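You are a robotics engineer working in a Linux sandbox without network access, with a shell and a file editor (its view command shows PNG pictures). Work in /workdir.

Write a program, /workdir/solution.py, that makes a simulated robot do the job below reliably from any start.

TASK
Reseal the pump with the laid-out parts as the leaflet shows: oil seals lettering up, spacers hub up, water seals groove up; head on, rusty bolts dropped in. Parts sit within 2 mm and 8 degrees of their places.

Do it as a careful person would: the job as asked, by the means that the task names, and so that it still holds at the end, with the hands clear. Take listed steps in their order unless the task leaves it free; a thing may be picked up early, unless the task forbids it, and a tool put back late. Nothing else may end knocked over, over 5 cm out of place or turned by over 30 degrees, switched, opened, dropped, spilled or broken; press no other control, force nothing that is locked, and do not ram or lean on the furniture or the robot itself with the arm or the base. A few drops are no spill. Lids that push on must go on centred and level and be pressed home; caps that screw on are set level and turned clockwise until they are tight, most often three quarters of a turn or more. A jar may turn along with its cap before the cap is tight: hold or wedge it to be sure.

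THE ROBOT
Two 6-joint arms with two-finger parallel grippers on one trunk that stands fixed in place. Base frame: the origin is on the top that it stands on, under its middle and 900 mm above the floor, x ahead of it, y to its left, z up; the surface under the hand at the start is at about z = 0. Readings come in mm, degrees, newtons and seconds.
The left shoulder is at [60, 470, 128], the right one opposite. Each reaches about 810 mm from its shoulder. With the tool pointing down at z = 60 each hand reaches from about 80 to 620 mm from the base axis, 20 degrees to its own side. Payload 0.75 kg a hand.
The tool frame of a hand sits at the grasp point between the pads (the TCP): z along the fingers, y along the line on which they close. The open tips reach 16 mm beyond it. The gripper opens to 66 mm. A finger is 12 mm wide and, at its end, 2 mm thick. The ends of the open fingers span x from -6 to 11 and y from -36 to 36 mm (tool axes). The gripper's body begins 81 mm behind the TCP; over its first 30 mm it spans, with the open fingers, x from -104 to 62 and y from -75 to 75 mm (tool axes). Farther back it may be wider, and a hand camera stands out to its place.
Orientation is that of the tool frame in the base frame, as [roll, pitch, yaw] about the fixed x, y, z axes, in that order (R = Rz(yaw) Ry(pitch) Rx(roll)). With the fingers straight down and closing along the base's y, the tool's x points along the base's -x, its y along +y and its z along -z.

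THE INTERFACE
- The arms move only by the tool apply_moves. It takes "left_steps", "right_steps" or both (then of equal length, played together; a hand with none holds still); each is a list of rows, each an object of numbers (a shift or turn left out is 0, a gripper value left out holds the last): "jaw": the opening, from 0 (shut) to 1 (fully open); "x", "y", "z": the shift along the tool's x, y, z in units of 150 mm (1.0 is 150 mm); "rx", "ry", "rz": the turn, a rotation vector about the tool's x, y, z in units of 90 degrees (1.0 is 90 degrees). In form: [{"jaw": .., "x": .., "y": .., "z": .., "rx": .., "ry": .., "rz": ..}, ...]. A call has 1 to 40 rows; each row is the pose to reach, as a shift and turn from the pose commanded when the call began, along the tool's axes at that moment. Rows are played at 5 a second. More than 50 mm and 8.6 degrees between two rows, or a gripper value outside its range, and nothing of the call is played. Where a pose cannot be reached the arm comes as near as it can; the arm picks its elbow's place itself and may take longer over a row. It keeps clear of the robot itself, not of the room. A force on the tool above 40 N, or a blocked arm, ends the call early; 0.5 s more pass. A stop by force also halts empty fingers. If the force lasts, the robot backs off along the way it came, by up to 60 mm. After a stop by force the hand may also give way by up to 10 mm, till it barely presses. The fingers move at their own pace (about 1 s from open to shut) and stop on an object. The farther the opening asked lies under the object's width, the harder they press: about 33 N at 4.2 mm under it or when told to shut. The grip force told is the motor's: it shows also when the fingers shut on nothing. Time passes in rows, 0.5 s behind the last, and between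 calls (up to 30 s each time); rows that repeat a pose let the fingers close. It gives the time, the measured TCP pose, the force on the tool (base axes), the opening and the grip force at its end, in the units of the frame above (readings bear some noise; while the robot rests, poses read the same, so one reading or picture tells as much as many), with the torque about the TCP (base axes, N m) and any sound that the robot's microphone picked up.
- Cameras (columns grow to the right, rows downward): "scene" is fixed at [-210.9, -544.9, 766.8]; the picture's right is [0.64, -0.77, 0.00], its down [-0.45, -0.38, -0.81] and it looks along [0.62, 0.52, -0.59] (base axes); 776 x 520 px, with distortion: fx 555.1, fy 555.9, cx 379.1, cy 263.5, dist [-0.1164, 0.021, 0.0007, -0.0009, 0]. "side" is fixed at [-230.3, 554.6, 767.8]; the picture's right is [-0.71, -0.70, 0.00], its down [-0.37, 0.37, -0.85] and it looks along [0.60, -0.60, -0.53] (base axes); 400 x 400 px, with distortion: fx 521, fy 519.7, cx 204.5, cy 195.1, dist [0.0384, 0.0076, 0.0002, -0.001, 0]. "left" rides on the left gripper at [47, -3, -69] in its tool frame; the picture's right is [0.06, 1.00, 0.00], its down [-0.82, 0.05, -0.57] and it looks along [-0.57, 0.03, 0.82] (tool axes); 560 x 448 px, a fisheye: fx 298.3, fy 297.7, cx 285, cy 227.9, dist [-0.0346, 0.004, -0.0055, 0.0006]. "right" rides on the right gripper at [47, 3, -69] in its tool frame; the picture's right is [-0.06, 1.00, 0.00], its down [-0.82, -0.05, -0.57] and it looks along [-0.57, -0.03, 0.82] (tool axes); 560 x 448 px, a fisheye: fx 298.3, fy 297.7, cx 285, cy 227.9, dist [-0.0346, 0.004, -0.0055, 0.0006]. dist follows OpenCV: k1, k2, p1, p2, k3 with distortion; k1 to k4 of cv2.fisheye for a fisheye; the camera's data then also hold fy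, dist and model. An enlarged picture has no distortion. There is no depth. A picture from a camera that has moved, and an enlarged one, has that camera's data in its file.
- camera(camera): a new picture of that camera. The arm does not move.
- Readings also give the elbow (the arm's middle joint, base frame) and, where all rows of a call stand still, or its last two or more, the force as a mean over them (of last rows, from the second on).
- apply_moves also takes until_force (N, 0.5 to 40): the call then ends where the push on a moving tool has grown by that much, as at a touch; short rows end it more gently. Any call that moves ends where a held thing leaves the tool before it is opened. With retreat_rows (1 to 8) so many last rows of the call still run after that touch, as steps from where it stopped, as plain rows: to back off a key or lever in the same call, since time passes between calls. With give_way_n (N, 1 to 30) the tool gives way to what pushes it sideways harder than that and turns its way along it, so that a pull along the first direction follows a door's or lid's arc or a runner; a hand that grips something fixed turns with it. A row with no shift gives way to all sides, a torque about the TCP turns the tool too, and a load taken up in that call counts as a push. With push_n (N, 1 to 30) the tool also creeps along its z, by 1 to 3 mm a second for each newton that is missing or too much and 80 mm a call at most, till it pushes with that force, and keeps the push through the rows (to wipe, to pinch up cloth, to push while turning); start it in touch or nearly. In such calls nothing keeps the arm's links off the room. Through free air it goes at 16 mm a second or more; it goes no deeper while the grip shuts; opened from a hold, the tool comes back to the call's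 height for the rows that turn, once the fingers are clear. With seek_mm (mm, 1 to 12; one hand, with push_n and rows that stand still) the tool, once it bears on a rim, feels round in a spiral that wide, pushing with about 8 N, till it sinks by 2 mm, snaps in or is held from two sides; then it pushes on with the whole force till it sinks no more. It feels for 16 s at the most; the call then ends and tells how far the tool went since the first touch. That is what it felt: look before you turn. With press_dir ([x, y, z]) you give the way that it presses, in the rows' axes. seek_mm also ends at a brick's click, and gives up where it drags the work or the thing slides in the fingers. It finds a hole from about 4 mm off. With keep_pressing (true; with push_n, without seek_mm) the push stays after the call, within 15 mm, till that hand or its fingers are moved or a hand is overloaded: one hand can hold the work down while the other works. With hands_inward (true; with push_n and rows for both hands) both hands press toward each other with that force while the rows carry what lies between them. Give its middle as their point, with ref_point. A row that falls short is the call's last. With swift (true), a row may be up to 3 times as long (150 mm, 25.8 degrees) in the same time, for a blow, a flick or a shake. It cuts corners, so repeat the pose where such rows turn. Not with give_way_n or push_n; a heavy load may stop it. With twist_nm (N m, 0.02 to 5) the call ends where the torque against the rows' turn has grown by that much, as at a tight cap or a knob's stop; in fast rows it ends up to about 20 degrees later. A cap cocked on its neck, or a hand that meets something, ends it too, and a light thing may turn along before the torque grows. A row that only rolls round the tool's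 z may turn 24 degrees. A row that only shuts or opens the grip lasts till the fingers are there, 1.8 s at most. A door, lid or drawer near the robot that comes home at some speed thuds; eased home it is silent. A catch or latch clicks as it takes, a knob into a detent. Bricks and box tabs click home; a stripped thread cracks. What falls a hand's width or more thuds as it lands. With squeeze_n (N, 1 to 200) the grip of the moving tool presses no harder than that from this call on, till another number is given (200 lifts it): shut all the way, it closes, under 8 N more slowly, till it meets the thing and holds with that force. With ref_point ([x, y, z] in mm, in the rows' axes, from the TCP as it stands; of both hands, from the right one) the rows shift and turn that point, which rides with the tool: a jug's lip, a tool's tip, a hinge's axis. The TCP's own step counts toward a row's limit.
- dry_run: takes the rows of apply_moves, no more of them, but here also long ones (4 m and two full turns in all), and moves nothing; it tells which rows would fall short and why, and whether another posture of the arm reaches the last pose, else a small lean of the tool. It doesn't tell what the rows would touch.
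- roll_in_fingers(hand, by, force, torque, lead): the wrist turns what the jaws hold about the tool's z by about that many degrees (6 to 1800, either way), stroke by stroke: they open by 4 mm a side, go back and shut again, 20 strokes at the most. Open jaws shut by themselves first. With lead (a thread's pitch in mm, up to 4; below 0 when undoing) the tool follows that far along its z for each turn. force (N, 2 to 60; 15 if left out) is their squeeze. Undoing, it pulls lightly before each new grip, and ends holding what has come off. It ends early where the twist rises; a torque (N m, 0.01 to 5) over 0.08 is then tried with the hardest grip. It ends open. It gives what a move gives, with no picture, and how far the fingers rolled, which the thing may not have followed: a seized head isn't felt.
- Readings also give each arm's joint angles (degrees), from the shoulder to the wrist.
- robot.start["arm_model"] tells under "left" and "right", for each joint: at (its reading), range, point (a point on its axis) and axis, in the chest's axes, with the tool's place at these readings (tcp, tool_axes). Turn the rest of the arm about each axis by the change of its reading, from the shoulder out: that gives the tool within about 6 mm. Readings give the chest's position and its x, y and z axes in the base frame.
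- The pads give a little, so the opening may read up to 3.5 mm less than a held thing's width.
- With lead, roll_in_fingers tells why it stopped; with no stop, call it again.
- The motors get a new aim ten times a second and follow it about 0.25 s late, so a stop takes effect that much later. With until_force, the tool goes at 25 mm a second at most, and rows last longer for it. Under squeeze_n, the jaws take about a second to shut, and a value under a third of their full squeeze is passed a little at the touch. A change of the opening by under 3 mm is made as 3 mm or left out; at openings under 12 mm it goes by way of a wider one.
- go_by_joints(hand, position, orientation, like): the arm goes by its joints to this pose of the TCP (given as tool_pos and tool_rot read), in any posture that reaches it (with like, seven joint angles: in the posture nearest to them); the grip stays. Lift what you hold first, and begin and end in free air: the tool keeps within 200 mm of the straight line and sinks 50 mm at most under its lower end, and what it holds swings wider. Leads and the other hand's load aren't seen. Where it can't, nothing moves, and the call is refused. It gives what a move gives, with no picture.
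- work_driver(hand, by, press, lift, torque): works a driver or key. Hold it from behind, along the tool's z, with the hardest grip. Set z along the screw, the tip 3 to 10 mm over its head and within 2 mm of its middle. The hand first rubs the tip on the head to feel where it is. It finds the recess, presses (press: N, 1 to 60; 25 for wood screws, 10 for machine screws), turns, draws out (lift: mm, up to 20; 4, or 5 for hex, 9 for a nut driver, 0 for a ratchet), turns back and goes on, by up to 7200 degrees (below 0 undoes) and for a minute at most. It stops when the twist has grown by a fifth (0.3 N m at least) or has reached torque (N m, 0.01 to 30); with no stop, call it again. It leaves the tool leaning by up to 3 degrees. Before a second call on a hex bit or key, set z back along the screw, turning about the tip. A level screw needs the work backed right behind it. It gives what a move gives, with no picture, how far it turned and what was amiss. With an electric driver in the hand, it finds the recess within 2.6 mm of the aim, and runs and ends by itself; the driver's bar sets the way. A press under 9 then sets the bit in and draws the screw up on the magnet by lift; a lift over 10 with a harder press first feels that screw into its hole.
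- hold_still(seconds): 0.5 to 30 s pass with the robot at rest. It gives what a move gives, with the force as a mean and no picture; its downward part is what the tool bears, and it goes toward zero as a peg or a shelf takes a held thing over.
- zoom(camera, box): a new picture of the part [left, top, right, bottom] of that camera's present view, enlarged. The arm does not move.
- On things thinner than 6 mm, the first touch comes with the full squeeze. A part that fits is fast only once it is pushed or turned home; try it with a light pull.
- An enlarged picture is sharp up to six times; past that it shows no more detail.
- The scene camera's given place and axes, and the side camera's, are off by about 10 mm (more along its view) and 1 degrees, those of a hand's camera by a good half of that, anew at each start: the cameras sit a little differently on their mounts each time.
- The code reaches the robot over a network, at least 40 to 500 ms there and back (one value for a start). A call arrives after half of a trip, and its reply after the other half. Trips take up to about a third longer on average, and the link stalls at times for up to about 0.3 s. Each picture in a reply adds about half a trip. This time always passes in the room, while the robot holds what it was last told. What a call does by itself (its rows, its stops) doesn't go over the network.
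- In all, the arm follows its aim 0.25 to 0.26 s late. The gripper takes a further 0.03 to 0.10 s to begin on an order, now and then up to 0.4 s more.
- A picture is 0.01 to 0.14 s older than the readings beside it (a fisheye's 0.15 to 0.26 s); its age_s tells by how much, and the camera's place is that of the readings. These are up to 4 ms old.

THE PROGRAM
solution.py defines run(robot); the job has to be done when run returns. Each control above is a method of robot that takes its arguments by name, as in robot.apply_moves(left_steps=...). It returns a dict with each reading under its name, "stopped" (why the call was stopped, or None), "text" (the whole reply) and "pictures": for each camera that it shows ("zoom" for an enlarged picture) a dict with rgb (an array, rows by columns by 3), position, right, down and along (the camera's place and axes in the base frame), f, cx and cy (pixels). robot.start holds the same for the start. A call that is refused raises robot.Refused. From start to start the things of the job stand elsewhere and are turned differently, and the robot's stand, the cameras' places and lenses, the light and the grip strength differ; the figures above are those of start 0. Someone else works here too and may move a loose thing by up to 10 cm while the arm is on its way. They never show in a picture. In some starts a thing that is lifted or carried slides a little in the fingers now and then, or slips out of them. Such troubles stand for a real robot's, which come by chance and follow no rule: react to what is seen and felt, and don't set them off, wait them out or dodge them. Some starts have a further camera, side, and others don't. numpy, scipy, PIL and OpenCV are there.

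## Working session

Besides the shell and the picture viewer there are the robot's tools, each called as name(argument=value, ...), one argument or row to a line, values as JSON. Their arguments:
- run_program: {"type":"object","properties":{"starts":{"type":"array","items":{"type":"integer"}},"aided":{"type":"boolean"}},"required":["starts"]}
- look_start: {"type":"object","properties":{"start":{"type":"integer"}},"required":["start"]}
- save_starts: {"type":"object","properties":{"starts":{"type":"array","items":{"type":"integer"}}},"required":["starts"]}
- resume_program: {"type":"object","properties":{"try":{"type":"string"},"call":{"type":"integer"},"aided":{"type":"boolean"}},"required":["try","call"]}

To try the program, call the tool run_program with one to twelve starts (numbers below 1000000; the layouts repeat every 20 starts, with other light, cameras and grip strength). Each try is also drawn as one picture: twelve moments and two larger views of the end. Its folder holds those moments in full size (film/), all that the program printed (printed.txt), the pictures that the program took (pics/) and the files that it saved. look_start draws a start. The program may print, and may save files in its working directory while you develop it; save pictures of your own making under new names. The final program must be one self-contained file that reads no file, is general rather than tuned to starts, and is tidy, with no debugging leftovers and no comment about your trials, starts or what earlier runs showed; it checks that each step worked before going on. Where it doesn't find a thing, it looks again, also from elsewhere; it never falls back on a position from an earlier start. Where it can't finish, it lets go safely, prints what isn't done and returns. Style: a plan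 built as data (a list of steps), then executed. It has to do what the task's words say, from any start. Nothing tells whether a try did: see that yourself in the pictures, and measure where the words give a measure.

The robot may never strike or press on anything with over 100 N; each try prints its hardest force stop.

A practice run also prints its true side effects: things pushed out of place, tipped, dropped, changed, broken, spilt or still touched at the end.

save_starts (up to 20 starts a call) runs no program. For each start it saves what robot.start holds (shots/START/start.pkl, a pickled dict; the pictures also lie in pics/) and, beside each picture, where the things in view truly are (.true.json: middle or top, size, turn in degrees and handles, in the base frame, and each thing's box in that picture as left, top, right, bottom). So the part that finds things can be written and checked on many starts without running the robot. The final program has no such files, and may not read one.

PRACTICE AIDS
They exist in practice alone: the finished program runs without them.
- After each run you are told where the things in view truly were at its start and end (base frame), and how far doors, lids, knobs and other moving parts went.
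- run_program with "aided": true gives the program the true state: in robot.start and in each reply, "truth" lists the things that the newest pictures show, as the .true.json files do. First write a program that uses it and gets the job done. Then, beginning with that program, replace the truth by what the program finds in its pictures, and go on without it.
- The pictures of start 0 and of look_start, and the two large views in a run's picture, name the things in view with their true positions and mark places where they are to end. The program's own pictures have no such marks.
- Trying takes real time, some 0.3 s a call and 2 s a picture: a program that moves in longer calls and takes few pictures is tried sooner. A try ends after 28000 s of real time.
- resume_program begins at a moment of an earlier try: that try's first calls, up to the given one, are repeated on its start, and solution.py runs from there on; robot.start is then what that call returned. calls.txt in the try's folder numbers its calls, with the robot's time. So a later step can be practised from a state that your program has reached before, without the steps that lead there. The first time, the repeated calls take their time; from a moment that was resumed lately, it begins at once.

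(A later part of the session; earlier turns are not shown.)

```bash
cd /workdir; cat dev/src/c_parts.py; cat dev/src/d_map.py
```

```text
# ---------------------------------------------------------------- the parts' shapes

PLUNGER_RADIUS = 5.95
PLUNGER_STOP = 14.0  # how far a plunger that is pushed in stands out of the pump
PLUNGERS = vec((0, -30, 14.5), (0, 0, 21.5), (0, 30, 18))
HOLES = vec((22, -54, 0), (22, 54, 0), (-22, -54, 0), (-22, 54, 0), (-22, 0, 0))
HOLE_RADIUS = 3.0
BOSS_HEIGHT, BOSS_RADIUS, BOSS_BORE = 24.0, 6.1, 3.4
PLATE_HEIGHT = 5.0
HEAD_HEIGHT = 58.0
BOLT_LENGTH = 37.0  # from the middle of its head
STANDING_HEIGHT = 10.0  # of a bolt's head above its boss when its tip is on the pump's top

# Rings as stacked tubes: the outer wall and the bore, each from (radius, z) up to (radius, z).
TUBES = {
    "oil seal": vec([[(10.0, 0.1), (10.0, 4.55)], [(6.0, 0.0), (5.92, 4.35)]]),
    "water seal": vec([[(9.8, 0.0), (10.5, 5.3)], [(6.3, 0.0), (5.96, 4.8)]]),
    "spacer": vec([[(12.9, 0.1), (12.95, 2.9)], [(6.5, 0.0), (6.65, 2.7)]],
                  [[(9.25, 2.95), (9.2, 8.1)], [(7.85, 2.95), (7.92, 8.1)]]),
}
GROOVE = vec((9.58, 5.3), (7.42, 5.2))


def radial(points):
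    return np.hypot(points[..., 0], points[..., 1])


def hidden_by(tubes, points, eye):
    """Which points are hidden from an eye above by upright tubes round the origin."""
    hidden = np.zeros(len(points), bool)
    for foot, top in tubes.transpose(0, 2, 1, 3):
        for (outer, z), (inner, _) in np.linspace(foot, top, 9):
            r = radial(at_level(points, eye, z))
            hidden |= (z > points[:, 2] + 0.6) & (r < outer - 0.05) & (r > inner + 0.05)
    return hidden


def ring_outline(shape, pose, picture, feet=True, plunger=None, count=48):
    """A ring's rims; group 0 is its contour, 1 its bore's contour, 2 the creases, 3 the groove.

    A dark ring's foot is lost in its own shadow where it lies on something. A plunger, given by its
    top, hides what lies behind it.
    """
    eye, tubes = pose.inv()(picture.camera.p), TUBES[shape]
    dark = 0 if shape == "spacer" else 1
    facing = spokes(count) @ eye
    parts = []
    for level, tube in enumerate(tubes):
        for hole, wall in enumerate(tube):
            flare = (wall[1, 0] - wall[0, 0]) / (wall[1, 1] - wall[0, 1])
            wall_seen = (facing > wall[0, 0] + flare * eye[2]) != hole
            for top, (radius, z) in enumerate(wall):
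                rim = circle(z * UP, radius, count, hole)
                contour = (wall_seen != top) & (level == 0)
                rim.visible = (wall_seen | (top == 1)) & ~hidden_by(tubes, rim.points, eye)
                if dark:
                    rim.visible &= contour & (feet or top == 1)
                rim.contrast, rim.group = contour * dark, np.where(contour, hole, 2)
                parts.append(rim)
    if shape == "water seal":
        parts += [circle(z * UP, radius, count, hole, contrast=1, group=3) for hole, (radius, z) in enumerate(GROOVE)]
    whole = Outline.join(parts, pose)
    if plunger is not None:
        for z in plunger[2] - np.arange(0, 22, 1.5):
            behind = radial(at_level(whole.points, picture.camera.p, z) - plunger) < PLUNGER_RADIUS + 0.7
            whole.visible = whole.visible & ~(behind & (z > whole.points[:, 2] - 1.5))
    return whole


def tube_flanks(radius, foot, top, eye, count, **options):
    """The two straight sides of an upright cylinder round the origin."""
    toward = unit(eye * [1, 1, 0])
    near = min(radius / max(radial(eye), 1e-6), 1.0)
    sides = [near * toward + k * math.sqrt(1 - near ** 2) * np.cross(UP, toward) for k in (1, -1)]
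    return [segment(radius * s + foot * UP, radius * s + top * UP, s, count, visible=near < 0.8, **options)
            for s in sides]


def tube_end(radius, z, way, eye, count, **options):
    """The part of a cylinder's end, facing up (way 1) or down, that lies on its contour."""
    rim = circle(z * UP, radius, count, **options)
    rim.visible = (spokes(count) @ eye > radius) != (way * (eye[2] - z) > 0)
    return rim


def bolt_outline(pose, picture):
    """A bolt's contour; group 0 is its shank, 1 its head, 2 its tip, 3 the last of its shank."""
    eye = pose.inv()(picture.camera.p)
    shank = (tube_flanks(3.0, -14, -4, eye, 6, contrast=1) + tube_flanks(2.8, -25, -14, eye, 7, contrast=1)
             + tube_flanks(2.8, 1 - BOLT_LENGTH, -25, eye, 8, contrast=1, group=3)
             + [tube_end(2.55, 0.2 - BOLT_LENGTH, -1, eye, 36, contrast=1, group=2)])
    head = tube_flanks(5.0, -2.8, 2.5, eye, 6, contrast=1, group=1)
    ends = [tube_end(4.7, 2.95, 1, eye, 32, contrast=1, group=1), tube_end(4.95, -3, -1, eye, 32, contrast=1, group=1)]
    for part in shank:
        part.visible = part.visible & (radial(at_level(part.points, eye, -3)) > (5.5 if eye[2] > -3 else 0))
    ends[1].visible &= np.abs(ends[1].points @ np.cross(UP, unit(eye * [1, 1, 0]))) > 3.4
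    return Outline.join(shank + head + ends, pose)


def boss_outline(pose, picture):
    return Outline.join([circle(0 * UP, BOSS_BORE, 36, contrast=1), circle(0 * UP, BOSS_RADIUS, 36, group=1)], pose)


def filled_boss_outline(height, pose, picture):
    """The near side of a boss, and a bolt in it whose head is at this height above it."""
    eye = pose.inv()(picture.camera.p)
    rim, neck = circle(0 * UP, BOSS_RADIUS, 48), tube_end(4.95, height, -1, eye, 32, contrast=1)
    rim.visible = spokes(48) @ eye > 0.2 * radial(eye)
    parts = ([rim, neck, tube_end(4.7, height + 5.95, 1, eye, 32, contrast=1)] + tube_flanks(6.5, -9, -1, eye, 6)
             + tube_flanks(5.0, height + 0.2, height + 5.5, eye, 6, contrast=1))
    if height:
        neck.visible &= np.abs(neck.points @ np.cross(UP, unit(eye * [1, 1, 0]))) > 3.4
        parts += tube_flanks(3.0, 1, height - 5, eye, 6, contrast=1) + [tube_end(BOSS_BORE, 0, -1, eye, 24, contrast=1)]
    return Outline.join(parts, pose)


def plunger_outline(pose, picture, length=10.0):
    """The face, the chamfer's foot and the flanks of a plunger."""
    eye = pose.inv()(picture.camera.p)
    parts = [circle(0 * UP, 5.16, 36), circle(-0.8 * UP, PLUNGER_RADIUS, 36, group=1)]
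    if length > 2:
        parts += tube_flanks(PLUNGER_RADIUS, -length, -1, eye, 10, group=2)
    return Outline.join(parts, pose)


def pump_outline(pose, picture, plungers=PLUNGERS):
    """The pump's bolt holes (groups 0 to 4) and the faces of its plungers."""
    return Outline.join([circle(hole, HOLE_RADIUS, 24, contrast=1, group=k) for k, hole in enumerate(HOLES)]
                        + [circle(top, 5.16, 24, group=5) for top in plungers], pose)


def gap_to_head(points, boss_height=BOSS_HEIGHT):
    """How far points in the head's frame lie outside its towers, its pipe and its bosses."""
    x, y, z = np.moveaxis(points, -1, 0)
    tower = np.hypot(x, np.minimum(np.abs(y), np.abs(np.abs(y) - 30)))
    boss = np.min([radial(points - hole) for hole in HOLES], 0)
    gaps = [np.maximum(tower - radius, z - top) for radius, top in ((16, 19), (13, 46), (11, HEAD_HEIGHT))]
    gaps += [np.maximum(np.hypot(x, z - 38) - 11, np.abs(y) - 67), np.maximum(boss - 6.5, z - boss_height - 0.5)]
    return np.min(gaps, 0)


def behind_head(points, eye):
    """Which points of the head its upper parts hide from an eye above."""
    return np.any([(gap_to_head(at_level(points, eye, z)) < 0) & (z > points[:, 2] + 0.5) for z in range(6, 60, 3)], 0)


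def head_outline(pose, picture):
    """The holes of the head's bosses (groups 0 to 4), the bosses' rims (5) and its plate's contour (6)."""
    eye = pose.inv()(picture.camera.p)
    parts = [circle(hole + BOSS_HEIGHT * UP, BOSS_BORE, 24, contrast=1, group=k) for k, hole in enumerate(HOLES)]
    parts += [circle(hole + BOSS_HEIGHT * UP, BOSS_RADIUS, 24, group=5) for hole in HOLES]
    for out, reach, half in ((EX, 29, 60), (-EX, 29, 60), (EY, 66, 23), (-EY, 66, 23)):
        middle = reach * out + (0 if eye @ out > reach else PLATE_HEIGHT) * UP
        along = half * np.cross(UP, out)
        parts.append(segment(middle - along, middle + along, out, int(half / 1.5), group=6))
    whole = Outline.join(parts)
    whole.visible = ~behind_head(whole.points, eye)
    return Outline.join([whole], pose)
# ---------------------------------------------------------------- the map of the bench

def peaks(score, least, apart):
    """Indices of the local maxima of a score, the best first."""
    tops = np.argwhere((score == ndimage.maximum_filter(score, 5)) & (score > least))
    kept = []
    for top in tops[np.argsort(-score[tuple(tops.T)])][:400]:
        if all(norm(top - other) > apart for other in kept):
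            kept.append(top)
    return kept


def shifted_image(image, offset):
    """The image's values at each pixel plus an offset (row, column)."""
    move = np.float32([[1, 0, -offset[1]], [0, 1, -offset[0]]])
    return cv2.warpAffine(image, move, image.shape[::-1], borderMode=cv2.BORDER_REPLICATE)


def round_about(image, radius, rank):
    """Of 16 values on a circle round each pixel, the one of this rank."""
    values = np.array([shifted_image(image, radius * spoke) for spoke in spokes(16)])
    return np.partition(values, rank, axis=0)[rank]


def box_kernel(half_length, half_width, yaw, reach):
    x, y = np.mgrid[-reach:reach + 1, -reach:reach + 1]
    along, across = (np.dstack([x, y]) @ rot_z(yaw)[:2, :2]).transpose(2, 0, 1)
    return np.float32(np.clip(half_length + 0.5 - np.abs(along), 0, 1) * np.clip(half_width + 0.5 - np.abs(across), 0, 1))


class Map:
    """The bench top from above, a pixel a millimetre, as the median of hand-camera pictures."""

    LOW, HIGH = vec(70, -400), vec(680, 480)

    def __init__(self, pictures, z=3.0, low=LOW, high=HIGH):
        self.low = np.floor(low)
        x, y = np.mgrid[self.low[0]:high[0], self.low[1]:high[1]]
        grid = np.dstack([x, y, np.full_like(x, z)])
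        layers = np.full((len(pictures),) + x.shape + (3,), np.inf, np.float16)
        self.views = np.zeros(x.shape, int)
        for layer, picture in zip(layers, pictures):
            uv, sight = picture.project(grid), grid - picture.camera.p
            seen = (picture.shows(uv) & (unit(sight)[..., 2] < -0.6)
                    & (picture.sample(picture.arm.open_view, uv) > 0))
            if seen.sum() > 500:
                values = np.log(picture.sample(picture.rgb, uv)[seen] + 8.0)
                layer[seen] = values - np.median(values, 0)
                self.views += seen
        layers.sort(0)
        middle = [np.take_along_axis(layers, k[None, ..., None], 0)[0].astype(np.float32)
                  for k in (np.maximum(self.views - 1, 0) // 2, self.views // 2)]
        self.colour = np.nan_to_num(np.mean(middle, 0), posinf=0)
        self.dark = -self.colour.mean(2)
        self.yellow = cv2.GaussianBlur(self.colour[..., 1] - self.colour[..., 2], (0, 0), 1)

    def place(self, index):
        return np.r_[self.low + index, 0]

    def rings(self, image, wall, outside, least):
        score = round_about(image, wall, 3) - round_about(image, outside, 9)
        return [(self.place(i), score[tuple(i)]) for i in peaks(score, least, 14)]

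    def seals(self):
        """Places and scores of what may be seals, the likeliest first."""
        return self.rings(cv2.GaussianBlur(self.dark, (0, 0), 0.8), 8.2, 13.5, 0.3)

    def spacers(self):
        return self.rings(self.yellow, 10.0, 17.0, 0.08)

    def bolts(self):
        """Middles, scores and headings of short, dark, rusty bars."""
        dark = cv2.GaussianBlur(self.dark, (0, 0), 1.0)
        rust = cv2.GaussianBlur(self.colour[..., 0] - self.colour[..., 2], (0, 0), 1.0)
        best, way = np.zeros_like(dark), np.zeros_like(dark)
        for yaw in range(0, 180, 6):
            along, across = rot_z(yaw).T[:2]
            ridge = dark - np.maximum(shifted_image(dark, 8 * across), shifted_image(dark, -8 * across))
            line = np.sort([shifted_image(ridge, s * along) for s in np.linspace(-16, 16, 9)], 0)[:6].mean(0)
            beyond = np.maximum(*(np.minimum(shifted_image(ridge, 25 * s), shifted_image(ridge, 31 * s))
                                  for s in (along, -along)))
            red = np.mean([shifted_image(rust, s * along) for s in np.linspace(-16, 16, 9)], 0)
            score = (line - 0.7 * np.maximum(beyond, 0)) * np.clip(red / 0.12, 0, 1)
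            way[score > best] = yaw
            best = np.maximum(best, score)
        return [(self.place(i), best[tuple(i)], self.thick_end(i, way[tuple(i)])) for i in peaks(best, 0.25, 18)]

    def thick_end(self, index, yaw):
        """Of a heading and its opposite, the one toward which a bar ends thicker."""
        def thickness(way):
            flanks = [index + rot_z(way)[:2, :2] @ spot for spot in product(range(12, 22), (-5, -4, 4, 5))]
            return ndimage.map_coordinates(self.dark, np.transpose(flanks), order=1).sum()

        return max(yaw, yaw + 180, key=thickness)

    def rectangle(self, image, length, width, yaws):
        """Middle, heading and score of the rectangle that stands out most from what is round it."""
        small, best = cv2.resize(image, None, fx=0.5, fy=0.5, interpolation=cv2.INTER_AREA), (None, 0, 0)
        reach = int(math.hypot(length, width) / 4) + 8
        for yaw in yaws:
            inner, outer = (box_kernel(length / 4 + k, width / 4 + k, yaw, reach) for k in (0, 5))
            score = cv2.filter2D(small, -1, inner / inner.sum() - (outer - inner) / (outer - inner).sum(),
                                 borderType=cv2.BORDER_CONSTANT)
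            top = np.unravel_index(score.argmax(), score.shape)
            if score[top] > best[2]:
                best = (self.place(2 * np.array(top) + 0.5), yaw, float(score[top]))
        return best

    def head(self):
        return self.rectangle(np.clip(self.yellow, 0, 0.3) / 0.3, 58, 132, range(-90, 90, 3))

    def pump(self):
        return self.rectangle(np.clip(self.dark - 0.25, 0, 0.4) / 0.4, 130, 190, range(-30, 31, 3))

    def taken(self):
        """Where something other than the bare top shows; stains have no sharp edges."""
        smooth, window = cv2.GaussianBlur(self.colour, (0, 0), 1.0), np.ones((5, 5))
        edges = (cv2.dilate(smooth, window) - cv2.erode(smooth, window)).max(2) > 0.3
        edges &= ndimage.minimum_filter(self.views, 9) > 0
        odd = (np.ptp(smooth, axis=2) > 0.25) | (self.dark > 0.8) | (self.dark < -0.38)
        solid = ndimage.binary_propagation(edges, mask=edges | odd) | (self.views == 0)
        solid = ndimage.binary_fill_holes(ndimage.binary_closing(solid, iterations=2, border_value=1))
        return ndimage.binary_opening(ndimage.binary_erosion(solid, border_value=1), border_value=1)
```

```bash
cd /workdir; for r in 029_start34 030_start34 027_start36; do echo "=== $r"; awk '/STEP head/{f=1} /STEP bolt/{f=0} f' runs/$r/out.txt | cut -c1-170 | head -24; done; diff <(grep -A18 "def carrying_grasp" runs/029_start34/src.py) <(grep -A18 "def carrying_grasp" runs/030_start34/src.py)
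```

```text
=== 029_start34
[341] === STEP head on the pump t 685 real 1166 cpu 40
[343] head [540.73 182.75   2.03] [-1.77 -1.75  2.03] -84.60 0.98 44.00 [1.00 1.00 1.00 1.00 1.00 0.96 0.96]
[343] RESULT head [ 152.94 -124.79  -82.3 ] [  0.01   0.   -84.4 ]
[343] hop left 26 -44 120 [ 37.94  33.73  78.77 -25.74  50.48  55.66]
[349] took head left 26.90 [1.95 0.35 3.43]
[350] lifted 29.45 [ 37.99  34.67  71.93 -23.98  55.96  52.55] [-16.40 13.90 -11.50] 25.40
[353] swung [152.95  64.83  33.78] [ 81.8   35.02  71.33 -10.85 100.32 163.43] [1.60 -10.80 -12.30] 25.40
[354] set down 9.49 [ 82.    36.32  73.29 -10.88  96.45 164.06] [-1.10 -1.20 14.70]
[355] set down 8.40 [ 81.97  36.27  73.5  -10.76  96.02 164.18] [-0.70 -0.20 13.60]
[356] set down 8.19 [ 82.01  36.29  73.52 -10.84  95.97 164.21] [-2.00 1.70 13.70]
[357] set down 7.99 [ 82.01  36.3   73.53 -10.84  95.94 164.22] [-0.60 -0.30 13.50]
[362] head [152.24  64.93   1.28] [ 0.04  3.27 -0.74] -12.77 0.99 48.00 [1.00 1.00 1.00 1.00 1.00 0.99 0.97]
[362] RESULT head [-235.14 -243.93  -83.08] [ -0.03  -0.05 -12.57]
[368] took head left 25.40 [1.89 0.18 0.82]
[369] lifted [ 0.57 -3.86 31.2 ] [ 76.89  14.63  99.72  -0.13  61.76 -27.39] [0.50 -6.20 -20.10] 25.40
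[371] head in hand [-0.26 -1.62 -3.31] [-2.8   0.55  0.04] 0.57 [0.30 1.00 0.22 0.96 0.42 0.51 0.65]
[371] pump beside head [-0.08 -0.52 -0.31] [ 0.    0.   -0.01] 0.77 [1.00 1.00 0.12 0.75 1.00]
[379] over pump [ 0.74  0.46 24.34] [-0.84 -2.61 -0.34] [9.20 -4.70 -12.20]
[381] over pump [0.41 0.21 9.62] [-0.13 -0.42 -0.32] [-1.70 1.10 -6.90]
[382] over pump [ 0.13 -0.44  0.58] [ 0.67  1.09 -0.3 ] [-10.80 5.10 10.60]
[387] head [389.19 306.57  83.69] [ 0.92 -0.6  -0.95] -0.98 0.98 44.56 [1.00 1.00 1.00 1.00 1.00 0.97 0.96]
[387] RESULT head [ 0.97 -1.46 -0.69] [ 0.   -0.04 -0.78]
[387] CHECKPOINT h
=== 030_start34
[362] === STEP head on the pump t 739 real 1488 cpu 42
[364] head [540.66 183.1    2.18] [-1.84 -1.4   1.08] -84.55 0.99 36.00 [1.00 1.00 1.00 1.00 1.00 0.99 0.96]
[364] RESULT head [ 152.67 -124.28  -82.03] [  0.02  -0.1  -84.37]
[364] hop left 26 -44 120 [ 37.95  33.67  78.87 -25.83  50.47  55.72]
[370] took head left 25.40 [-0.65  0.08 -0.07]
[371] lifted 31.74 [ 37.96  33.83  72.16 -23.93  56.16  52.49] [-15.80 12.20 -11.30] 25.40
[374] swung [152.13  65.29  35.17] [ 81.85  33.95  71.92 -10.93 100.36 163.56] [1.40 -2.90 -14.90] 25.40
[375] set down 8.00 [ 82.07  35.5   74.12 -10.78  96.38 164.22] [-1.40 -1.60 13.60]
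[376] set down 7.90 [ 82.08  35.45  74.2  -10.8   96.24 164.33] [-0.60 0.30 13.80]
[377] set down 7.00 [ 82.08  35.44  74.36 -10.77  95.99 164.37] [0.30 -6.80 12.90]
[378] set down 6.99 [ 82.11  35.35  74.49 -10.83  95.84 164.41] [-0.40 -3.40 12.10]
[383] head [150.91  65.8    1.56] [ 0.54  2.17 -0.62] -11.71 0.99 47.00 [1.00 1.00 1.00 1.00 1.00 0.99 0.96]
[383] RESULT head [-236.7  -242.81  -82.79] [ -0.12  -0.08 -11.53]
[388] took head left 27.30 [-0.72  0.77 -0.49]
[389] lifted [ 0.75 -3.82 36.03] [ 77.15  14.45  99.99  -0.23  61.   -26.17] [2.20 -7.20 -20.10] 25.40
[391] head in hand [  0.73  -0.27 -10.62] [ 0.48 -0.3   0.11] 0.81 [1.00 1.00 0.67 0.95 1.00 0.81 0.59]
[391] pump beside head [-0.31 -0.26 -0.38] [0. 0. 0.] 0.75 [1.00 1.00 0.05 0.71 1.00]
[394] over pump [ 0.7  -0.83 23.4 ] [-1.15 -2.86 -0.37] [13.60 -6.20 -13.80]
[396] over pump [ 0.36 -0.16 10.23] [-0.43 -0.97 -0.28] [-3.40 1.70 -6.40]
[397] over pump [0.15 0.11 1.75] [ 0.38  0.32 -0.55] [-11.10 4.10 10.40]
[402] head [388.9  307.81  83.88] [ 0.62  0.31 -2.1 ] -0.84 0.99 45.70 [1.00 1.00 1.00 1.00 1.00 0.98 0.97]
[402] RESULT head [ 0.46  0.07 -0.62] [-0.04 -0.07 -0.66]
[402] CHECKPOINT h
=== 027_start36
[0] === STEP head 0 t 0 real 0 cpu 1
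[44] spacers [[0.52 [421.  73.   0.]] [0.40 [341. -70.   0.]] [0.37 [ 336. -246.    0.]]]
[46] pump [386.38 214.15  81.  ] 0.79 0.95 [1.00 0.92 1.00 0.95 1.00 0.92]
[48] pump [386.27 214.19  81.05] 0.78 0.94 [1.00 0.92 1.00 0.74 1.00 0.96]
[50] inspect water seal [471.  94.   0.] [471.02  93.82  -1.42] 0.27 0.97
[52] inspect water seal [366.  83.   0.] [366.02  83.67  -1.27] 0.25 0.94
[54] inspect oil seal [509.  81.   0.] [510.24  81.17  -1.73] 0.25 0.91
[57] inspect oil seal [436. -47.   0.] [435.49 -46.62  -1.27] 0.21 0.98
[59] inspect water seal [ 269. -157.    0.] [ 268.5  -156.57   -0.83] 0.23 0.91
[61] inspect oil seal [ 219. -160.    0.] [ 218.02 -159.41   -1.19] 0.03 1.00
[61] stock [[head [564.5 -33.5  24. ]] [water seal [366.02  83.65   1.73]] [water seal [471.03  93.81   1.58]] [water seal [ 268.5  -156.55    2.17]] [oil seal [435.5  -4
[63] head [565.39 -34.13   0.25] [ 0.89 -0.63  0.25] -99.32 0.93 8.15 [1.00 1.00 0.00 0.00 0.00 0.80 0.98]
[65] head [565.35 -34.26   0.01] [ 0.85 -0.76  0.01] -99.42 0.92 8.50 [1.00 1.00 0.00 0.00 0.00 0.82 0.93]
[65] RESULT head [ 175.79 -250.66  -80.88] [  -0.02   -0.01 -100.1 ]
[65] hop right 26 44 -90 [ 43.57  56.33  36.87 -13.98  64.54  55.  ]
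[74] took head right 26.70 [-1.94  1.04 -2.4 ]
[75] STOPPED stopped in row 5 (right hand): the force on the tool passed its limit at 40 N (the readings are from after the stop); the commanded pose is now the measured 
[76] lifted 5.10 [ 43.44  56.08  35.92 -13.97  65.34  53.94] [10.50 11.70 -12.60] 25.20
[77] lifted 23.27 [ 43.41  56.22  32.14 -13.09  68.61  52.65] [-7.80 -7.60 -12.50] 24.90
[80] swung [149.7   62.32  36.42] [ 87.65  55.08  31.72 -22.48 107.68 136.56] [-0.80 -8.40 -10.90] 24.90
[81] STOPPED stopped in row 3 (right hand): the force on the tool passed its limit at 40 N (the readings are from after the stop); the commanded pose is now the measured 
[82] set down 24.80 [ 87.65  55.95  32.09 -21.26 107.61 136.27] [-0.30 -14.50 -14.80]
[83] STOPPED stopped in row 3 (right hand): the force on the tool passed its limit at 40 N (the readings are from after the stop); the commanded pose is now the measured 
[84] set down 12.81 [ 87.65  56.41  33.48 -20.26 107.09 136.71] [-0.60 -5.90 -13.80]
5c5
<             grasp = tower_grasp(side, lean)
---
>             grasp = tower_grasp(side, lean, level=DEEP_GRIP)
```

```bash
cd /workdir; cat dev/src/e_see.py | sed -n 95,210p; cat dev/src/f_bench.py
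```

```text
    start, _ = best_match(picture, head_outline, [Pose(rough.p, rot_z(d) @ rough.rot) for d in turns], reach, 2, yellow=1)
    fits = [Fit([picture], head_outline, Pose(start.p, rot_z(back) @ start.rot), (3, 3, 2, 0.3, 0.3, 3),
                reaches=(8, 6, 4, 3), yellow=1, least=0.04) for back in (0, 180)]
    return max(fits, key=lambda fit: fit.evidence(4)), abs(fits[0].evidence(4) - fits[1].evidence(4))


def see_held_head(picture, hold):
    """The head between the fingers: it can slide down and swivel about the line on which they close."""
    rough = picture.tool @ hold
    fits = [Fit([picture], head_outline, rough.shifted(-slid * UP), (1, 1.5, 2, 2, 1, 1.5), rough.rot,
                (14, 10, 8, 6, 4, 3), 1, 0.04) for slid in (0, 4, 8, 12)]
    return max(fits, key=lambda fit: fit.share)


def see_pump(pictures, rough, reach):
    roughs = [Pose(rough.p, rot_z(d) @ rough.rot) for d in range(-4, 5, 2)]
    start, _ = best_match(pictures[-1], pump_outline, roughs, reach, 2)
    return Fit(pictures, pump_outline, start, (3, 3, 3, 0.2, 0.2, 2), reaches=(10, 8, 6, 4, 3), least=0.03)


def see_held_ring(picture, shape, hold, plunger=None):
    """A ring between the fingers: it can slide along them and swivel about the line on which they close."""
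    tool, yellow = picture.tool, float(shape == "spacer")
    squash = max(0.0, 1 - (picture.jaw + 0.3) / 21) if shape == "water seal" else 0.0

    def outline(pose, picture):
        whole = ring_outline(shape, pose, picture, plunger=plunger)
        whole.points = whole.points - squash * np.outer((whole.points - pose.p) @ tool.rot[:, 1], tool.rot[:, 1])
        return whole

    roughs = [tool @ Pose(hold.p + z * UP, rot_y(tilt) @ hold.rot) for z in (-2, 0, 2) for tilt in (-12, 0, 12)]
    slid = tool.inv() @ best_match(picture, outline, roughs, 2.5, 3, yellow=yellow)[0]
    slid.p[1] = hold.p[1]
    fits = [Fit([picture], outline, tool @ start, (1.5, 0.5, 1.2, 1.5, 6, FIXED), tool.rot, reaches, yellow)
            for start, reaches in ((hold, (24, 18, 14, 10, 8, 5, 3)), (slid, (12, 10, 8, 5, 3)))]
    return fits[int(fits[1].share > fits[0].share + 0.03)]


def see_held_bolt(picture, hold):
    """A bolt whose head is between the fingers; as it can swivel there, its two ends are sought apart."""
    def outline(pose, picture, groups=(0, 1, 2, 3)):
        whole = Outline.join([bolt_outline(pose, picture), Outline.join([circle(3 * UP, 4.6, 32, group=1)], pose)])
        whole.contrast = whole.contrast * (whole.group != 1)
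        whole.visible = whole.visible & np.isin(whole.group, groups)
        return whole

    def sight(groups, z, reach):
        point = rough(z * UP)
        scale = picture.focal[0] / norm(point - eye)
        scores, shifts = shift_scores(picture, outline(rough, picture, groups), reach * scale, 3)
        scores = scores - 0.12 * np.hypot(*np.meshgrid(shifts, shifts)) / (reach * scale)
        row, column = np.unravel_index(scores.argmax(), scores.shape)
        return picture.camera.rot @ picture.rays(picture.project(point) + [shifts[column], shifts[row]])

    rough, eye = picture.tool @ hold, picture.camera.p
    head, ray = sight([1], 0, 4) * norm(rough.p - eye), sight([2, 3], -BOLT_LENGTH, 7)
    tip = ray * (ray @ head + math.sqrt(max(BOLT_LENGTH ** 2 - norm(np.cross(ray, head)) ** 2, 0)))
    start = Pose(eye + head, swing(rough.rot[:, 2], head - tip) @ rough.rot)
    return Fit([picture], outline, start, (0.8, 0.6, 0.8, 2, 2, 2), picture.tool.rot, (7, 5, 3))


def see_boss(picture, rough, reach):
    """The top of one of the head's bosses, with its hole."""
    start, _ = best_match(picture, boss_outline, [Pose(rough, LEVEL)], reach, 2, yellow=1)
    return Fit([picture], boss_outline, start, (1, 1, 0.7, FIXED, FIXED, FIXED), reaches=(8, 6, 4, 3), yellow=1, least=0.04)


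def steel_share(picture, point, offsets, dark=0):
    """How many spots near a point (mm toward the camera, sideways and up) show steel, not brass or its glare."""
    spots = point + np.array(list(product(*offsets))) @ rot_z(heading(picture.camera.p - point)).T
    light, yellow = picture.sample(edge_channels(picture), picture.project(spots)[None])[0].T
    return float(np.mean((yellow < 0.14) & (light < 150) | (light < dark)))


def covers_far_side(picture, boss):
    """Whether a bolt hides the far side of a boss's top; in the shade it mirrors the brass."""
    return steel_share(picture, boss, ((-5.5, -4.5), (-1.2, 0, 1.2), [0]), 45) > 0.6


def shank_in_boss(picture, boss):
    """Whether a bolt's shank covers the far side of a boss's top and leaves its near side free."""
    note("shank", covers_far_side(picture, boss), steel_share(picture, boss, ((4.8, 5.6), (-1.2, 0, 1.2), [0])))
    return covers_far_side(picture, boss) and steel_share(picture, boss, ((4.8, 5.6), (-1.2, 0, 1.2), [0])) < 0.4


def see_dropped_bolt(picture, boss):
    """Whether a boss is "empty", or its bolt is "standing" on the pump's top or is "down"."""
    (down, lead), (standing, rival) = (
        best_match(picture, partial(filled_boss_outline, height), [Pose(boss, LEVEL)], 4, 2, yellow=1)
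        for height in (0, STANDING_HEIGHT))
    note("standing", lead, rival)
    if not covers_far_side(picture, (down if lead > rival else standing).p):
        return "empty"
    return "down" if lead > rival + 0.18 else "standing"


def see_plunger(picture, top, floor, slides):
    """The top of a plunger that may have slid by any of these heights; rings hide it up to a floor."""
    def outline(pose, picture):
        return plunger_outline(pose, picture, min(10.0, pose.p[2] - floor))

    start, _ = best_match(picture, outline, [Pose(top + z * UP, LEVEL) for z in slides], 1.0, 2)
    return Fit([picture], outline, start, (0.7, 0.7, 0.2 * np.ptp(slides) + 0.1, FIXED, FIXED, FIXED),
               reaches=(8, 6, 4, 3), least=0.03)


def see_threaded_ring(picture, shape, top, seat):
    """A ring on a plunger: level at any height down to its seat, or hanging askew from the plunger's top."""
    outline, yellow = partial(ring_outline, shape, plunger=top), float(shape == "spacer")
    level = [Pose(np.r_[top[:2], z], LEVEL) for z in np.arange(seat - 1, top[2] + 1, 0.7)]
    askew = [Pose(top + 0.7 * low - (1 + 0.07 * tilt) * UP, turn(np.cross(UP, low) * tilt))
             for tilt in (7, 14, 21, 28, 35) for low in spokes(16)]
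    starts = [best_match(picture, outline, roughs, reach, 2, yellow=yellow)[0] for roughs, reach in ((level, 0.6), (askew, 2.5))]
    fits = [Fit([picture], outline, start, (0.8, 0.8, 3, 6, 6, FIXED), reaches=(12, 10, 8, 6, 4, 3), yellow=yellow)
            for start in starts]
    return fits[int(fits[1].share > fits[0].share + 0.03)]
# ---------------------------------------------------------------- what stands on the bench

TRUNK_ROOM = 50.0  # round the robot's own trunk
PUMP_HEIGHT = 81.0
PUMP_BOXES = [(-66, 66, -97, 97, 14), (-45, 45, -68, 68, 82), (-8, 8, -38, 38, 103), (-50, 50, 68, 135, 100)]
HEAD_BOXES = [(-30, 30, -67, 67, 25), (-10, 10, -67, 67, 48), (-11, 11, -42, 42, 58)]


class Part:
    """A loose part: where it lies, or how a hand holds it."""

    def __init__(self, kind, pose):
        self.kind, self.pose, self.fitted = kind, pose, False
        self.hold = self.first_hold = None

    @property
    def middle(self):
        return middle_of(self.kind, self.pose)


def disc(radius):
    return cv2.getStructuringElement(cv2.MORPH_ELLIPSE, (2 * radius + 1, 2 * radius + 1))


def finger_points(jaw):
    """Points on the fingers, in the tool's frame."""
    return np.array([TIP + (x * (6 + 0.15 * back), side * (jaw / 2 + out * min(2 + 0.5 * back, 38)), -back)
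                     for back in (0, 4, 9, 16, 25, 36, 50, 65, 80) for x in (-1, -0.5, 0, 0.5, 1)
                     for side in (-1, 1) for out in (0, 1)])


BODY = np.array([(x, y, z) for x in np.linspace(-62, 62, 7) for y in np.linspace(-75, 75, 8) for z in (-81, -125)]
                + [(x, y, z) for x in (-104, -83) for y in (-30, -10, 10, 30) for z in (-81, -125)]
                + [(x, y, z) for x in (30, 50, 70) for y in (-22, 0, 22) for z in (-64, -90)]
                + [(45 * x, 45 * y, z) for x, y, _ in spokes(8) for z in (-160, -200)], float)


class Bench:
    """A map of heights: the pump, the parts and all else that the survey showed."""

    def __init__(self, chart, pump, parts):
        self.low, self.pump, self.parts = chart.low, pump, parts
        self.clutter = np.zeros(chart.dark.shape, np.float32)
        known = cv2.dilate(np.uint8(self.heights() > 0), disc(3))
        brass = cv2.dilate(known, disc(25)) & cv2.dilate(np.uint8(chart.yellow > 0.08), disc(3))
        taken = cv2.morphologyEx(np.uint8(chart.taken()) & ~(known | brass), cv2.MORPH_OPEN, disc(1))
        broad = taken & cv2.dilate(cv2.morphologyEx(taken, cv2.MORPH_OPEN, disc(16)), disc(8))
        rim = np.ones_like(taken)
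        rim[1:-35, 1:-1] = chart.views[1:-35, 1:-1] == 0
        self.clutter += np.maximum(7 * taken, 19 * broad)
        self.clutter[(rim & taken) > 0] = 100

    def draw_boxes(self, heights, pose, boxes, foot):
        for x0, x1, y0, y1, top in sorted(boxes, key=lambda box: box[4]):
            corners = pose([(x0, y0, 0), (x1, y0, 0), (x1, y1, 0), (x0, y1, 0)])[:, :2] - self.low
            cv2.fillConvexPoly(heights, np.int32(np.round(corners[:, ::-1])), float(foot + top))

    def heights(self, but=None):
        heights = self.clutter.copy()
        self.draw_boxes(heights, self.pump, PUMP_BOXES, 0)
        for part in self.parts:
            if part is but or part.hold is not None:
                continue
            if part.kind == "head":
                self.draw_boxes(heights, part.pose, HEAD_BOXES, part.pose.p[2])
                continue
            ends = part.pose(np.outer((0, -34) if part.kind == "bolt" else (0, 0), UP))
            width, top = {"bolt": (9, 5), "spacer": (26, 8)}.get(shape_of(part.kind), (21, 5))
            layer = np.zeros_like(heights)
            cv2.line(layer, *np.int32(np.round(ends[:, 1::-1] - self.low[::-1])).tolist(), float(ends[0, 2] + top), width)
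            heights = np.maximum(heights, layer)
        return heights

    def under(self, image, points):
        """A map's values under these points."""
        index = np.clip(np.round(points[..., :2] - self.low).astype(int), 0, np.array(image.shape) - 1)
        return image[index[..., 0], index[..., 1]]

    def room(self, but=None):
        """How far each spot lies from the nearest thing and from the map's edge."""
        return ndimage.distance_transform_edt(np.pad(self.heights(but)[1:-1, 1:-1] == 0, 1))


class Clearance:
    """Judges poses of a hand against the heights on the bench."""

    def __init__(self, bench, jaw, but=None):
        self.under, self.heights = bench.under, bench.heights(but)
        self.near = cv2.dilate(self.heights, disc(3))
        self.wide = cv2.dilate(self.heights, disc(10))
        self.fingers = finger_points(jaw)

    def clear(self, points, gap):
        return bool((points[:, 2] > self.under(self.wide, points) + gap).all() and radial(points).min() > TRUNK_ROOM)

    def cost(self, pose):
        """Grows as the fingers come near small things; infinite if the hand would strike something."""
        fingers, body = pose(self.fingers), pose(BODY)
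        near = self.under(self.near, fingers)
        if not self.clear(body, 5) or ((near > 12) & (near > fingers[:, 2])).any():
            return math.inf
        height = np.maximum(fingers[:, 2], 0.1)
        return 3.0 * (self.under(self.heights, fingers) > height).sum() + 0.7 * (near > height).sum()

    def passes(self, poses, load):
        """Whether the hand, and these points of its load, can swing through these poses."""
        return self.clear(np.concatenate([pose(np.r_[self.fingers, BODY, load]) for pose in poses]), 12)

    def shows(self, camera, point):
        """Whether nothing stands between a camera and the neighbourhood of a point."""
        sight = point + np.linspace(0.1, 0.9, 25)[:, None] * (camera - point)
        return bool((self.under(self.wide, sight) < np.maximum(sight[:, 2], 15)).all())
```

```bash
cd /workdir; cat dev/src/g_stock.py; sed -n 80,200p dev/devlib.py
```

```text
# ---------------------------------------------------------------- taking stock

NO_LOAD = np.zeros((0, 3))
SPACERS = ("scuffed spacer", "clean spacer", "clean spacer")


def cheapest(options, surcharge=lambda option: 0.0):
    """Of tuples that begin with a cost, the cheapest with its surcharge added; None if all are infinite."""
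    best = (math.inf,)
    for option in sorted(options, key=lambda option: option[0]):
        if option[0] >= best[0]:
            break
        cost = option[0] + surcharge(option)
        if cost < best[0]:
            best = (cost,) + option[1:]
    return best if best[0] < math.inf else None


class Workcell:
    """The two arms and what they know of the bench."""

    def __init__(self, robot):
        self.left, self.right = self.arms = [Arm(robot, hand) for hand in HANDS]
        self.left.other, self.right.other = self.right, self.left
        self.parts, self.bench, self.pump, self.active = [], None, None, None
        self.level, self.surveys = 0.0, 0
        self.spacer_tops, self.bosses, self.bolt_views = {}, {}, {}

    # -- moving about

    def use(self, arm):
        """Get the other arm out of the way."""
        if self.active not in (None, arm):
            park(self.active)
        self.active = arm

    def go(self, arm, goal, jaw=None, load=NO_LOAD, pace=35.0):
        """Travel to a true pose, as low as the things on the way allow."""
        self.use(arm)
        clearance = Clearance(self.bench, max(arm.jaw, jaw or 0))
        for _ in range(3):
            for height in range(30, 250, 20):
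                legs = arm.route(goal, height, pace)
                swing_over = arm.steps(legs[0][0], legs[1][0], 12, False)
                if clearance.passes([arm.true_pose(q) for q in swing_over], load):
                    break
            stopped = arm.follow(legs, jaw)
            if not stopped or (stopped == OUT_OF_REACH and norm(arm.true_pose().p - goal.p) < 12):
                return
        raise Failed("the %s arm was stopped on its way" % arm.hand)

    def view(self, point, distance, arms=None, yaws=range(-180, 180, 15), slant=18.0):
        """Bring a hand camera to look at a point from about this slant; gives the arm."""
        def blocked(option):
            _, arm, pose = option
            return 0.0 if clearance.passes([pose], NO_LOAD) and clearance.shows(pose(arm.mount.p), point) else math.inf

        clearance, options = Clearance(self.bench, OPEN), []
        for arm, yaw, lean, aim in product(arms or self.arms, yaws, range(-40, 21, 10), (TIP, TIP + 22 * EX)):
            sight = unit(aim - arm.mount.p)
            pose = pose_at(point, arm.mount.p + distance * sight, attitude(yaw, lean))
            q = arm.joints(pose)
            if q is not None:
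                cost = arm.strain(q) + 0.6 * abs(angle_between(pose.rot @ sight, -UP) - slant)
                options.append((cost + 0.03 * np.abs(q - arm.q).max() + 8 * (arm is not self.active), arm, pose))
        best = cheapest(options, blocked)
        if best is None:
            if distance > 260:
                raise Failed("no hand can get a view of %s" % np.round(point))
            return self.view(point, distance + 30, arms, yaws, slant)
        self.go(best[1], best[2], OPEN)
        return best[1]

    # -- the survey

    def survey(self):
        """Pictures of the whole bench; the first ones calibrate the arms, later ones come from elsewhere."""
        pictures = []
        if self.bench is None:
            for arm in self.arms:
                arm.take_command()
            self.active = self.left
        for arm in reversed(self.arms):
            self.use(arm)
            for pose in survey_poses(arm, self.surveys):
                if self.bench is None:
                    arm.travel(pose, 150)
                else:
                    while not Clearance(self.bench, OPEN).passes([pose], NO_LOAD):
                        pose = pose.shifted(20 * UP)
                    if arm.margin(arm.joints(pose)) < 3:
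                        continue
                    self.go(arm, pose, OPEN)
                pictures.append(arm.look())
        self.surveys += 1
        if self.bench is None:
            calibrate(self.arms, pictures)
        return pictures

    def take_stock(self):
        """Survey the bench and make out the parts that are new or have moved."""
        pictures = self.survey()
        chart = Map(pictures, self.level + 3)
        measured = self.pump is not None
        if not measured:
            middle, yaw, score = chart.pump()
            if score < 0.4:
                raise Lost("the pump was not found")
        pump = self.pump if measured else Pose(middle + PUMP_HEIGHT * UP, rot_z(yaw))
        before = [part for part in self.parts if not part.fitted]
        self.parts = [part for part in self.parts if part.fitted]
        for seen in self.candidates(chart, pump):
            same = [part for part in before if part.kind.endswith(seen.kind) and radial(part.middle - seen.middle) < 7]
            self.parts.append(same[0] if same else seen)
        self.name_spacers(pictures)
        self.bench = Bench(chart, pump, self.parts)
        if not measured:
            self.measure_pump()
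        self.name_seals()
        self.bench = Bench(chart, self.pump, self.parts)
        note("stock", [(p.kind, p.middle) for p in self.parts])

    def candidates(self, chart, pump):
        """What the map shows of loose parts, clear of the pump and the head."""
        def loose(spot):
            x, y, _ = pump.inv()(spot)
            return (abs(x) > 66 or not -97 < y < 140) and not any((np.abs(head.pose.inv()(spot))[:2] < (32, 68)).all()
                                                                  for head in heads)

        heads, table = [], self.level * UP
        middle, yaw, score = chart.head()
        if score > 0.45 and not self.count("head", fitted=True):
            heads.append(Part("head", Pose(middle + table, rot_z(yaw))))
        parts = list(heads)
        for kind, found, count in (("seal", chart.seals(), 9), ("spacer", chart.spacers(), 3), ("bolt", chart.bolts(), 5)):
            found = [spot for spot in found if loose(spot[0])]
            for spot in [spot for spot in found if spot[1] > 0.45 * found[0][1]][:count - self.count(kind, fitted=True)]:
                parts.append(Part(kind, resting(kind, spot[0] + table, spot[2] if kind == "bolt" else 0)))
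        return parts

    def count(self, kind, fitted=None):
        return sum(part.kind.endswith(kind) and fitted in (None, part.fitted) for part in self.parts)

    def name_spacers(self, pictures):
        """Of the spacers without a name, the dullest is the scuffed one if that is missing."""
        names = list(SPACERS)
        for part in self.parts:
            if part.kind in names:
                names.remove(part.kind)
        nameless = [(brassiness(pictures, part.pose.p), part) for part in self.parts if part.kind == "spacer"]
        note("spacers", [(b, p.pose.p) for b, p in nameless])
        if len(set(names)) == 1 or (len(nameless) == len(names) and not any(math.isnan(b) for b, _ in nameless)):
            for name, (_, part) in zip(names, sorted(nameless, key=lambda pair: pair[0])):
                part.kind = name

    def name_seals(self):
        """Look at the dark rings from close by, the likeliest first, till six seals are known."""
        while self.count("oil seal") < 3 or self.count("water seal") < 3:
            nameless = [part for part in self.parts if part.kind == "seal"]
            if not nameless:
                break
            part = max(nameless[:max(1, 6 - self.count(" seal"))], key=lambda part: part.pose.p[1])
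            fit, kind = see_seal(self.view(part.middle, 125).zoom(part.middle, 22), part.pose, 6)
            note("inspect", kind, part.pose.p, fit.pose.p, angle_between(fit.pose.rot[:, 2], UP), fit.share)
            part.kind, part.pose = kind or "seal", fit.pose
            if kind is None:
                self.parts.remove(part)
        self.parts[:] = [part for part in self.parts if part.kind != "seal"]
        levels = [part.pose.p[2] for part in self.parts if part.kind.endswith("seal") and not part.fitted]
        if len(levels) > 3:
            change = float(np.median(levels)) - self.level
            self.level += change
            for part in self.parts:
                if not part.fitted and not part.kind.endswith("seal"):
                    part.pose = part.pose.shifted(change * UP)

    def measure_pump(self):
        pictures, pump = [], self.bench.pump
        for yaw, slant, reach in ((-90, 17, 24), (-45, 27, 5)):
            self.view(pump.p, 175, [self.left], [heading(pump.rot[:, 0]) + yaw], slant)
            pictures.append(self.left.zoom(pump(np.r_[HOLES, PLUNGERS]), reach + 5))
            fit = see_pump(pictures, pump, reach)
            pump = fit.pose
            note("pump", pump.p, heading(pump.rot[:, 0]), fit.share, [fit.share_of(k) for k in range(6)])
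        if fit.share < 0.45:
            raise Lost("the pump's holes and plungers were not made out")
        self.pump = self.bench.pump = pump
        self.plungers = pump(PLUNGERS)
    if im is None:
        im=gam(p.rgb,g).copy()
        if sc!=1: im=cv2.resize(im,None,fx=sc,fy=sc,interpolation=cv2.INTER_CUBIC)
    for o in (outs if isinstance(outs,list) else [outs]):
        for u,v in zip(p.project(o.points),o.visible):
            if v and np.abs(u).max()<3000: cv2.circle(im,tuple(np.int32(((u+0.5)*sc-0.5)*8).tolist()),8,col,-1,cv2.LINE_AA,3)
    return im
def commands(S,L,hand):
    """commanded pose after each call, None where unknown"""
    from scipy.spatial.transform import Rotation
    out=[]; c=None
    for name,k,r in L:
        if name=='go_by_joints' and k['hand']==hand: c=S.Pose(k['position'],Rotation.from_euler('xyz',k['orientation'],degrees=True).as_matrix())
        if name=='apply_moves' and hand+'_steps' in k and c is not None:
            w=k[hand+'_steps'][-1]; c=c@S.Pose(150*np.array([w[a] for a in 'xyz']),S.turn(90*np.array([w['r'+a] for a in 'xyz'])))
            if r['stopped'] or 'out of reach' in r['text']: c=None
        out.append(c)
    return out
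def fmt(a):
    if isinstance(a,(float,np.floating)): return '%.2f'%a
    if isinstance(a,(list,tuple)): return '['+' '.join(map(fmt,a))+']'
    return str(a)
def begin(S,robot):
    r=Proxy(robot); S.note=lambda *a: r.say(*map(fmt,a)); return r
def checkpoint(w,r,tag):
    for a in w.arms: a.robot=None
    pickle.dump(w,open('ck_%s.pkl'%tag,'wb'))
    for a in w.arms: a.robot=r
    r.say('CHECKPOINT',tag)
def restore(S,r,run,tag):
    w=pickle.load(open(f'/workdir/runs/{run}/ck_{tag}.pkl','rb'))
    for a in w.arms: a.robot=r
    savecal(w.arms,'cal.pkl')
    return w
def which():
    import re
    return int(re.search(r'start(\d+)',os.getcwd())[1])
```

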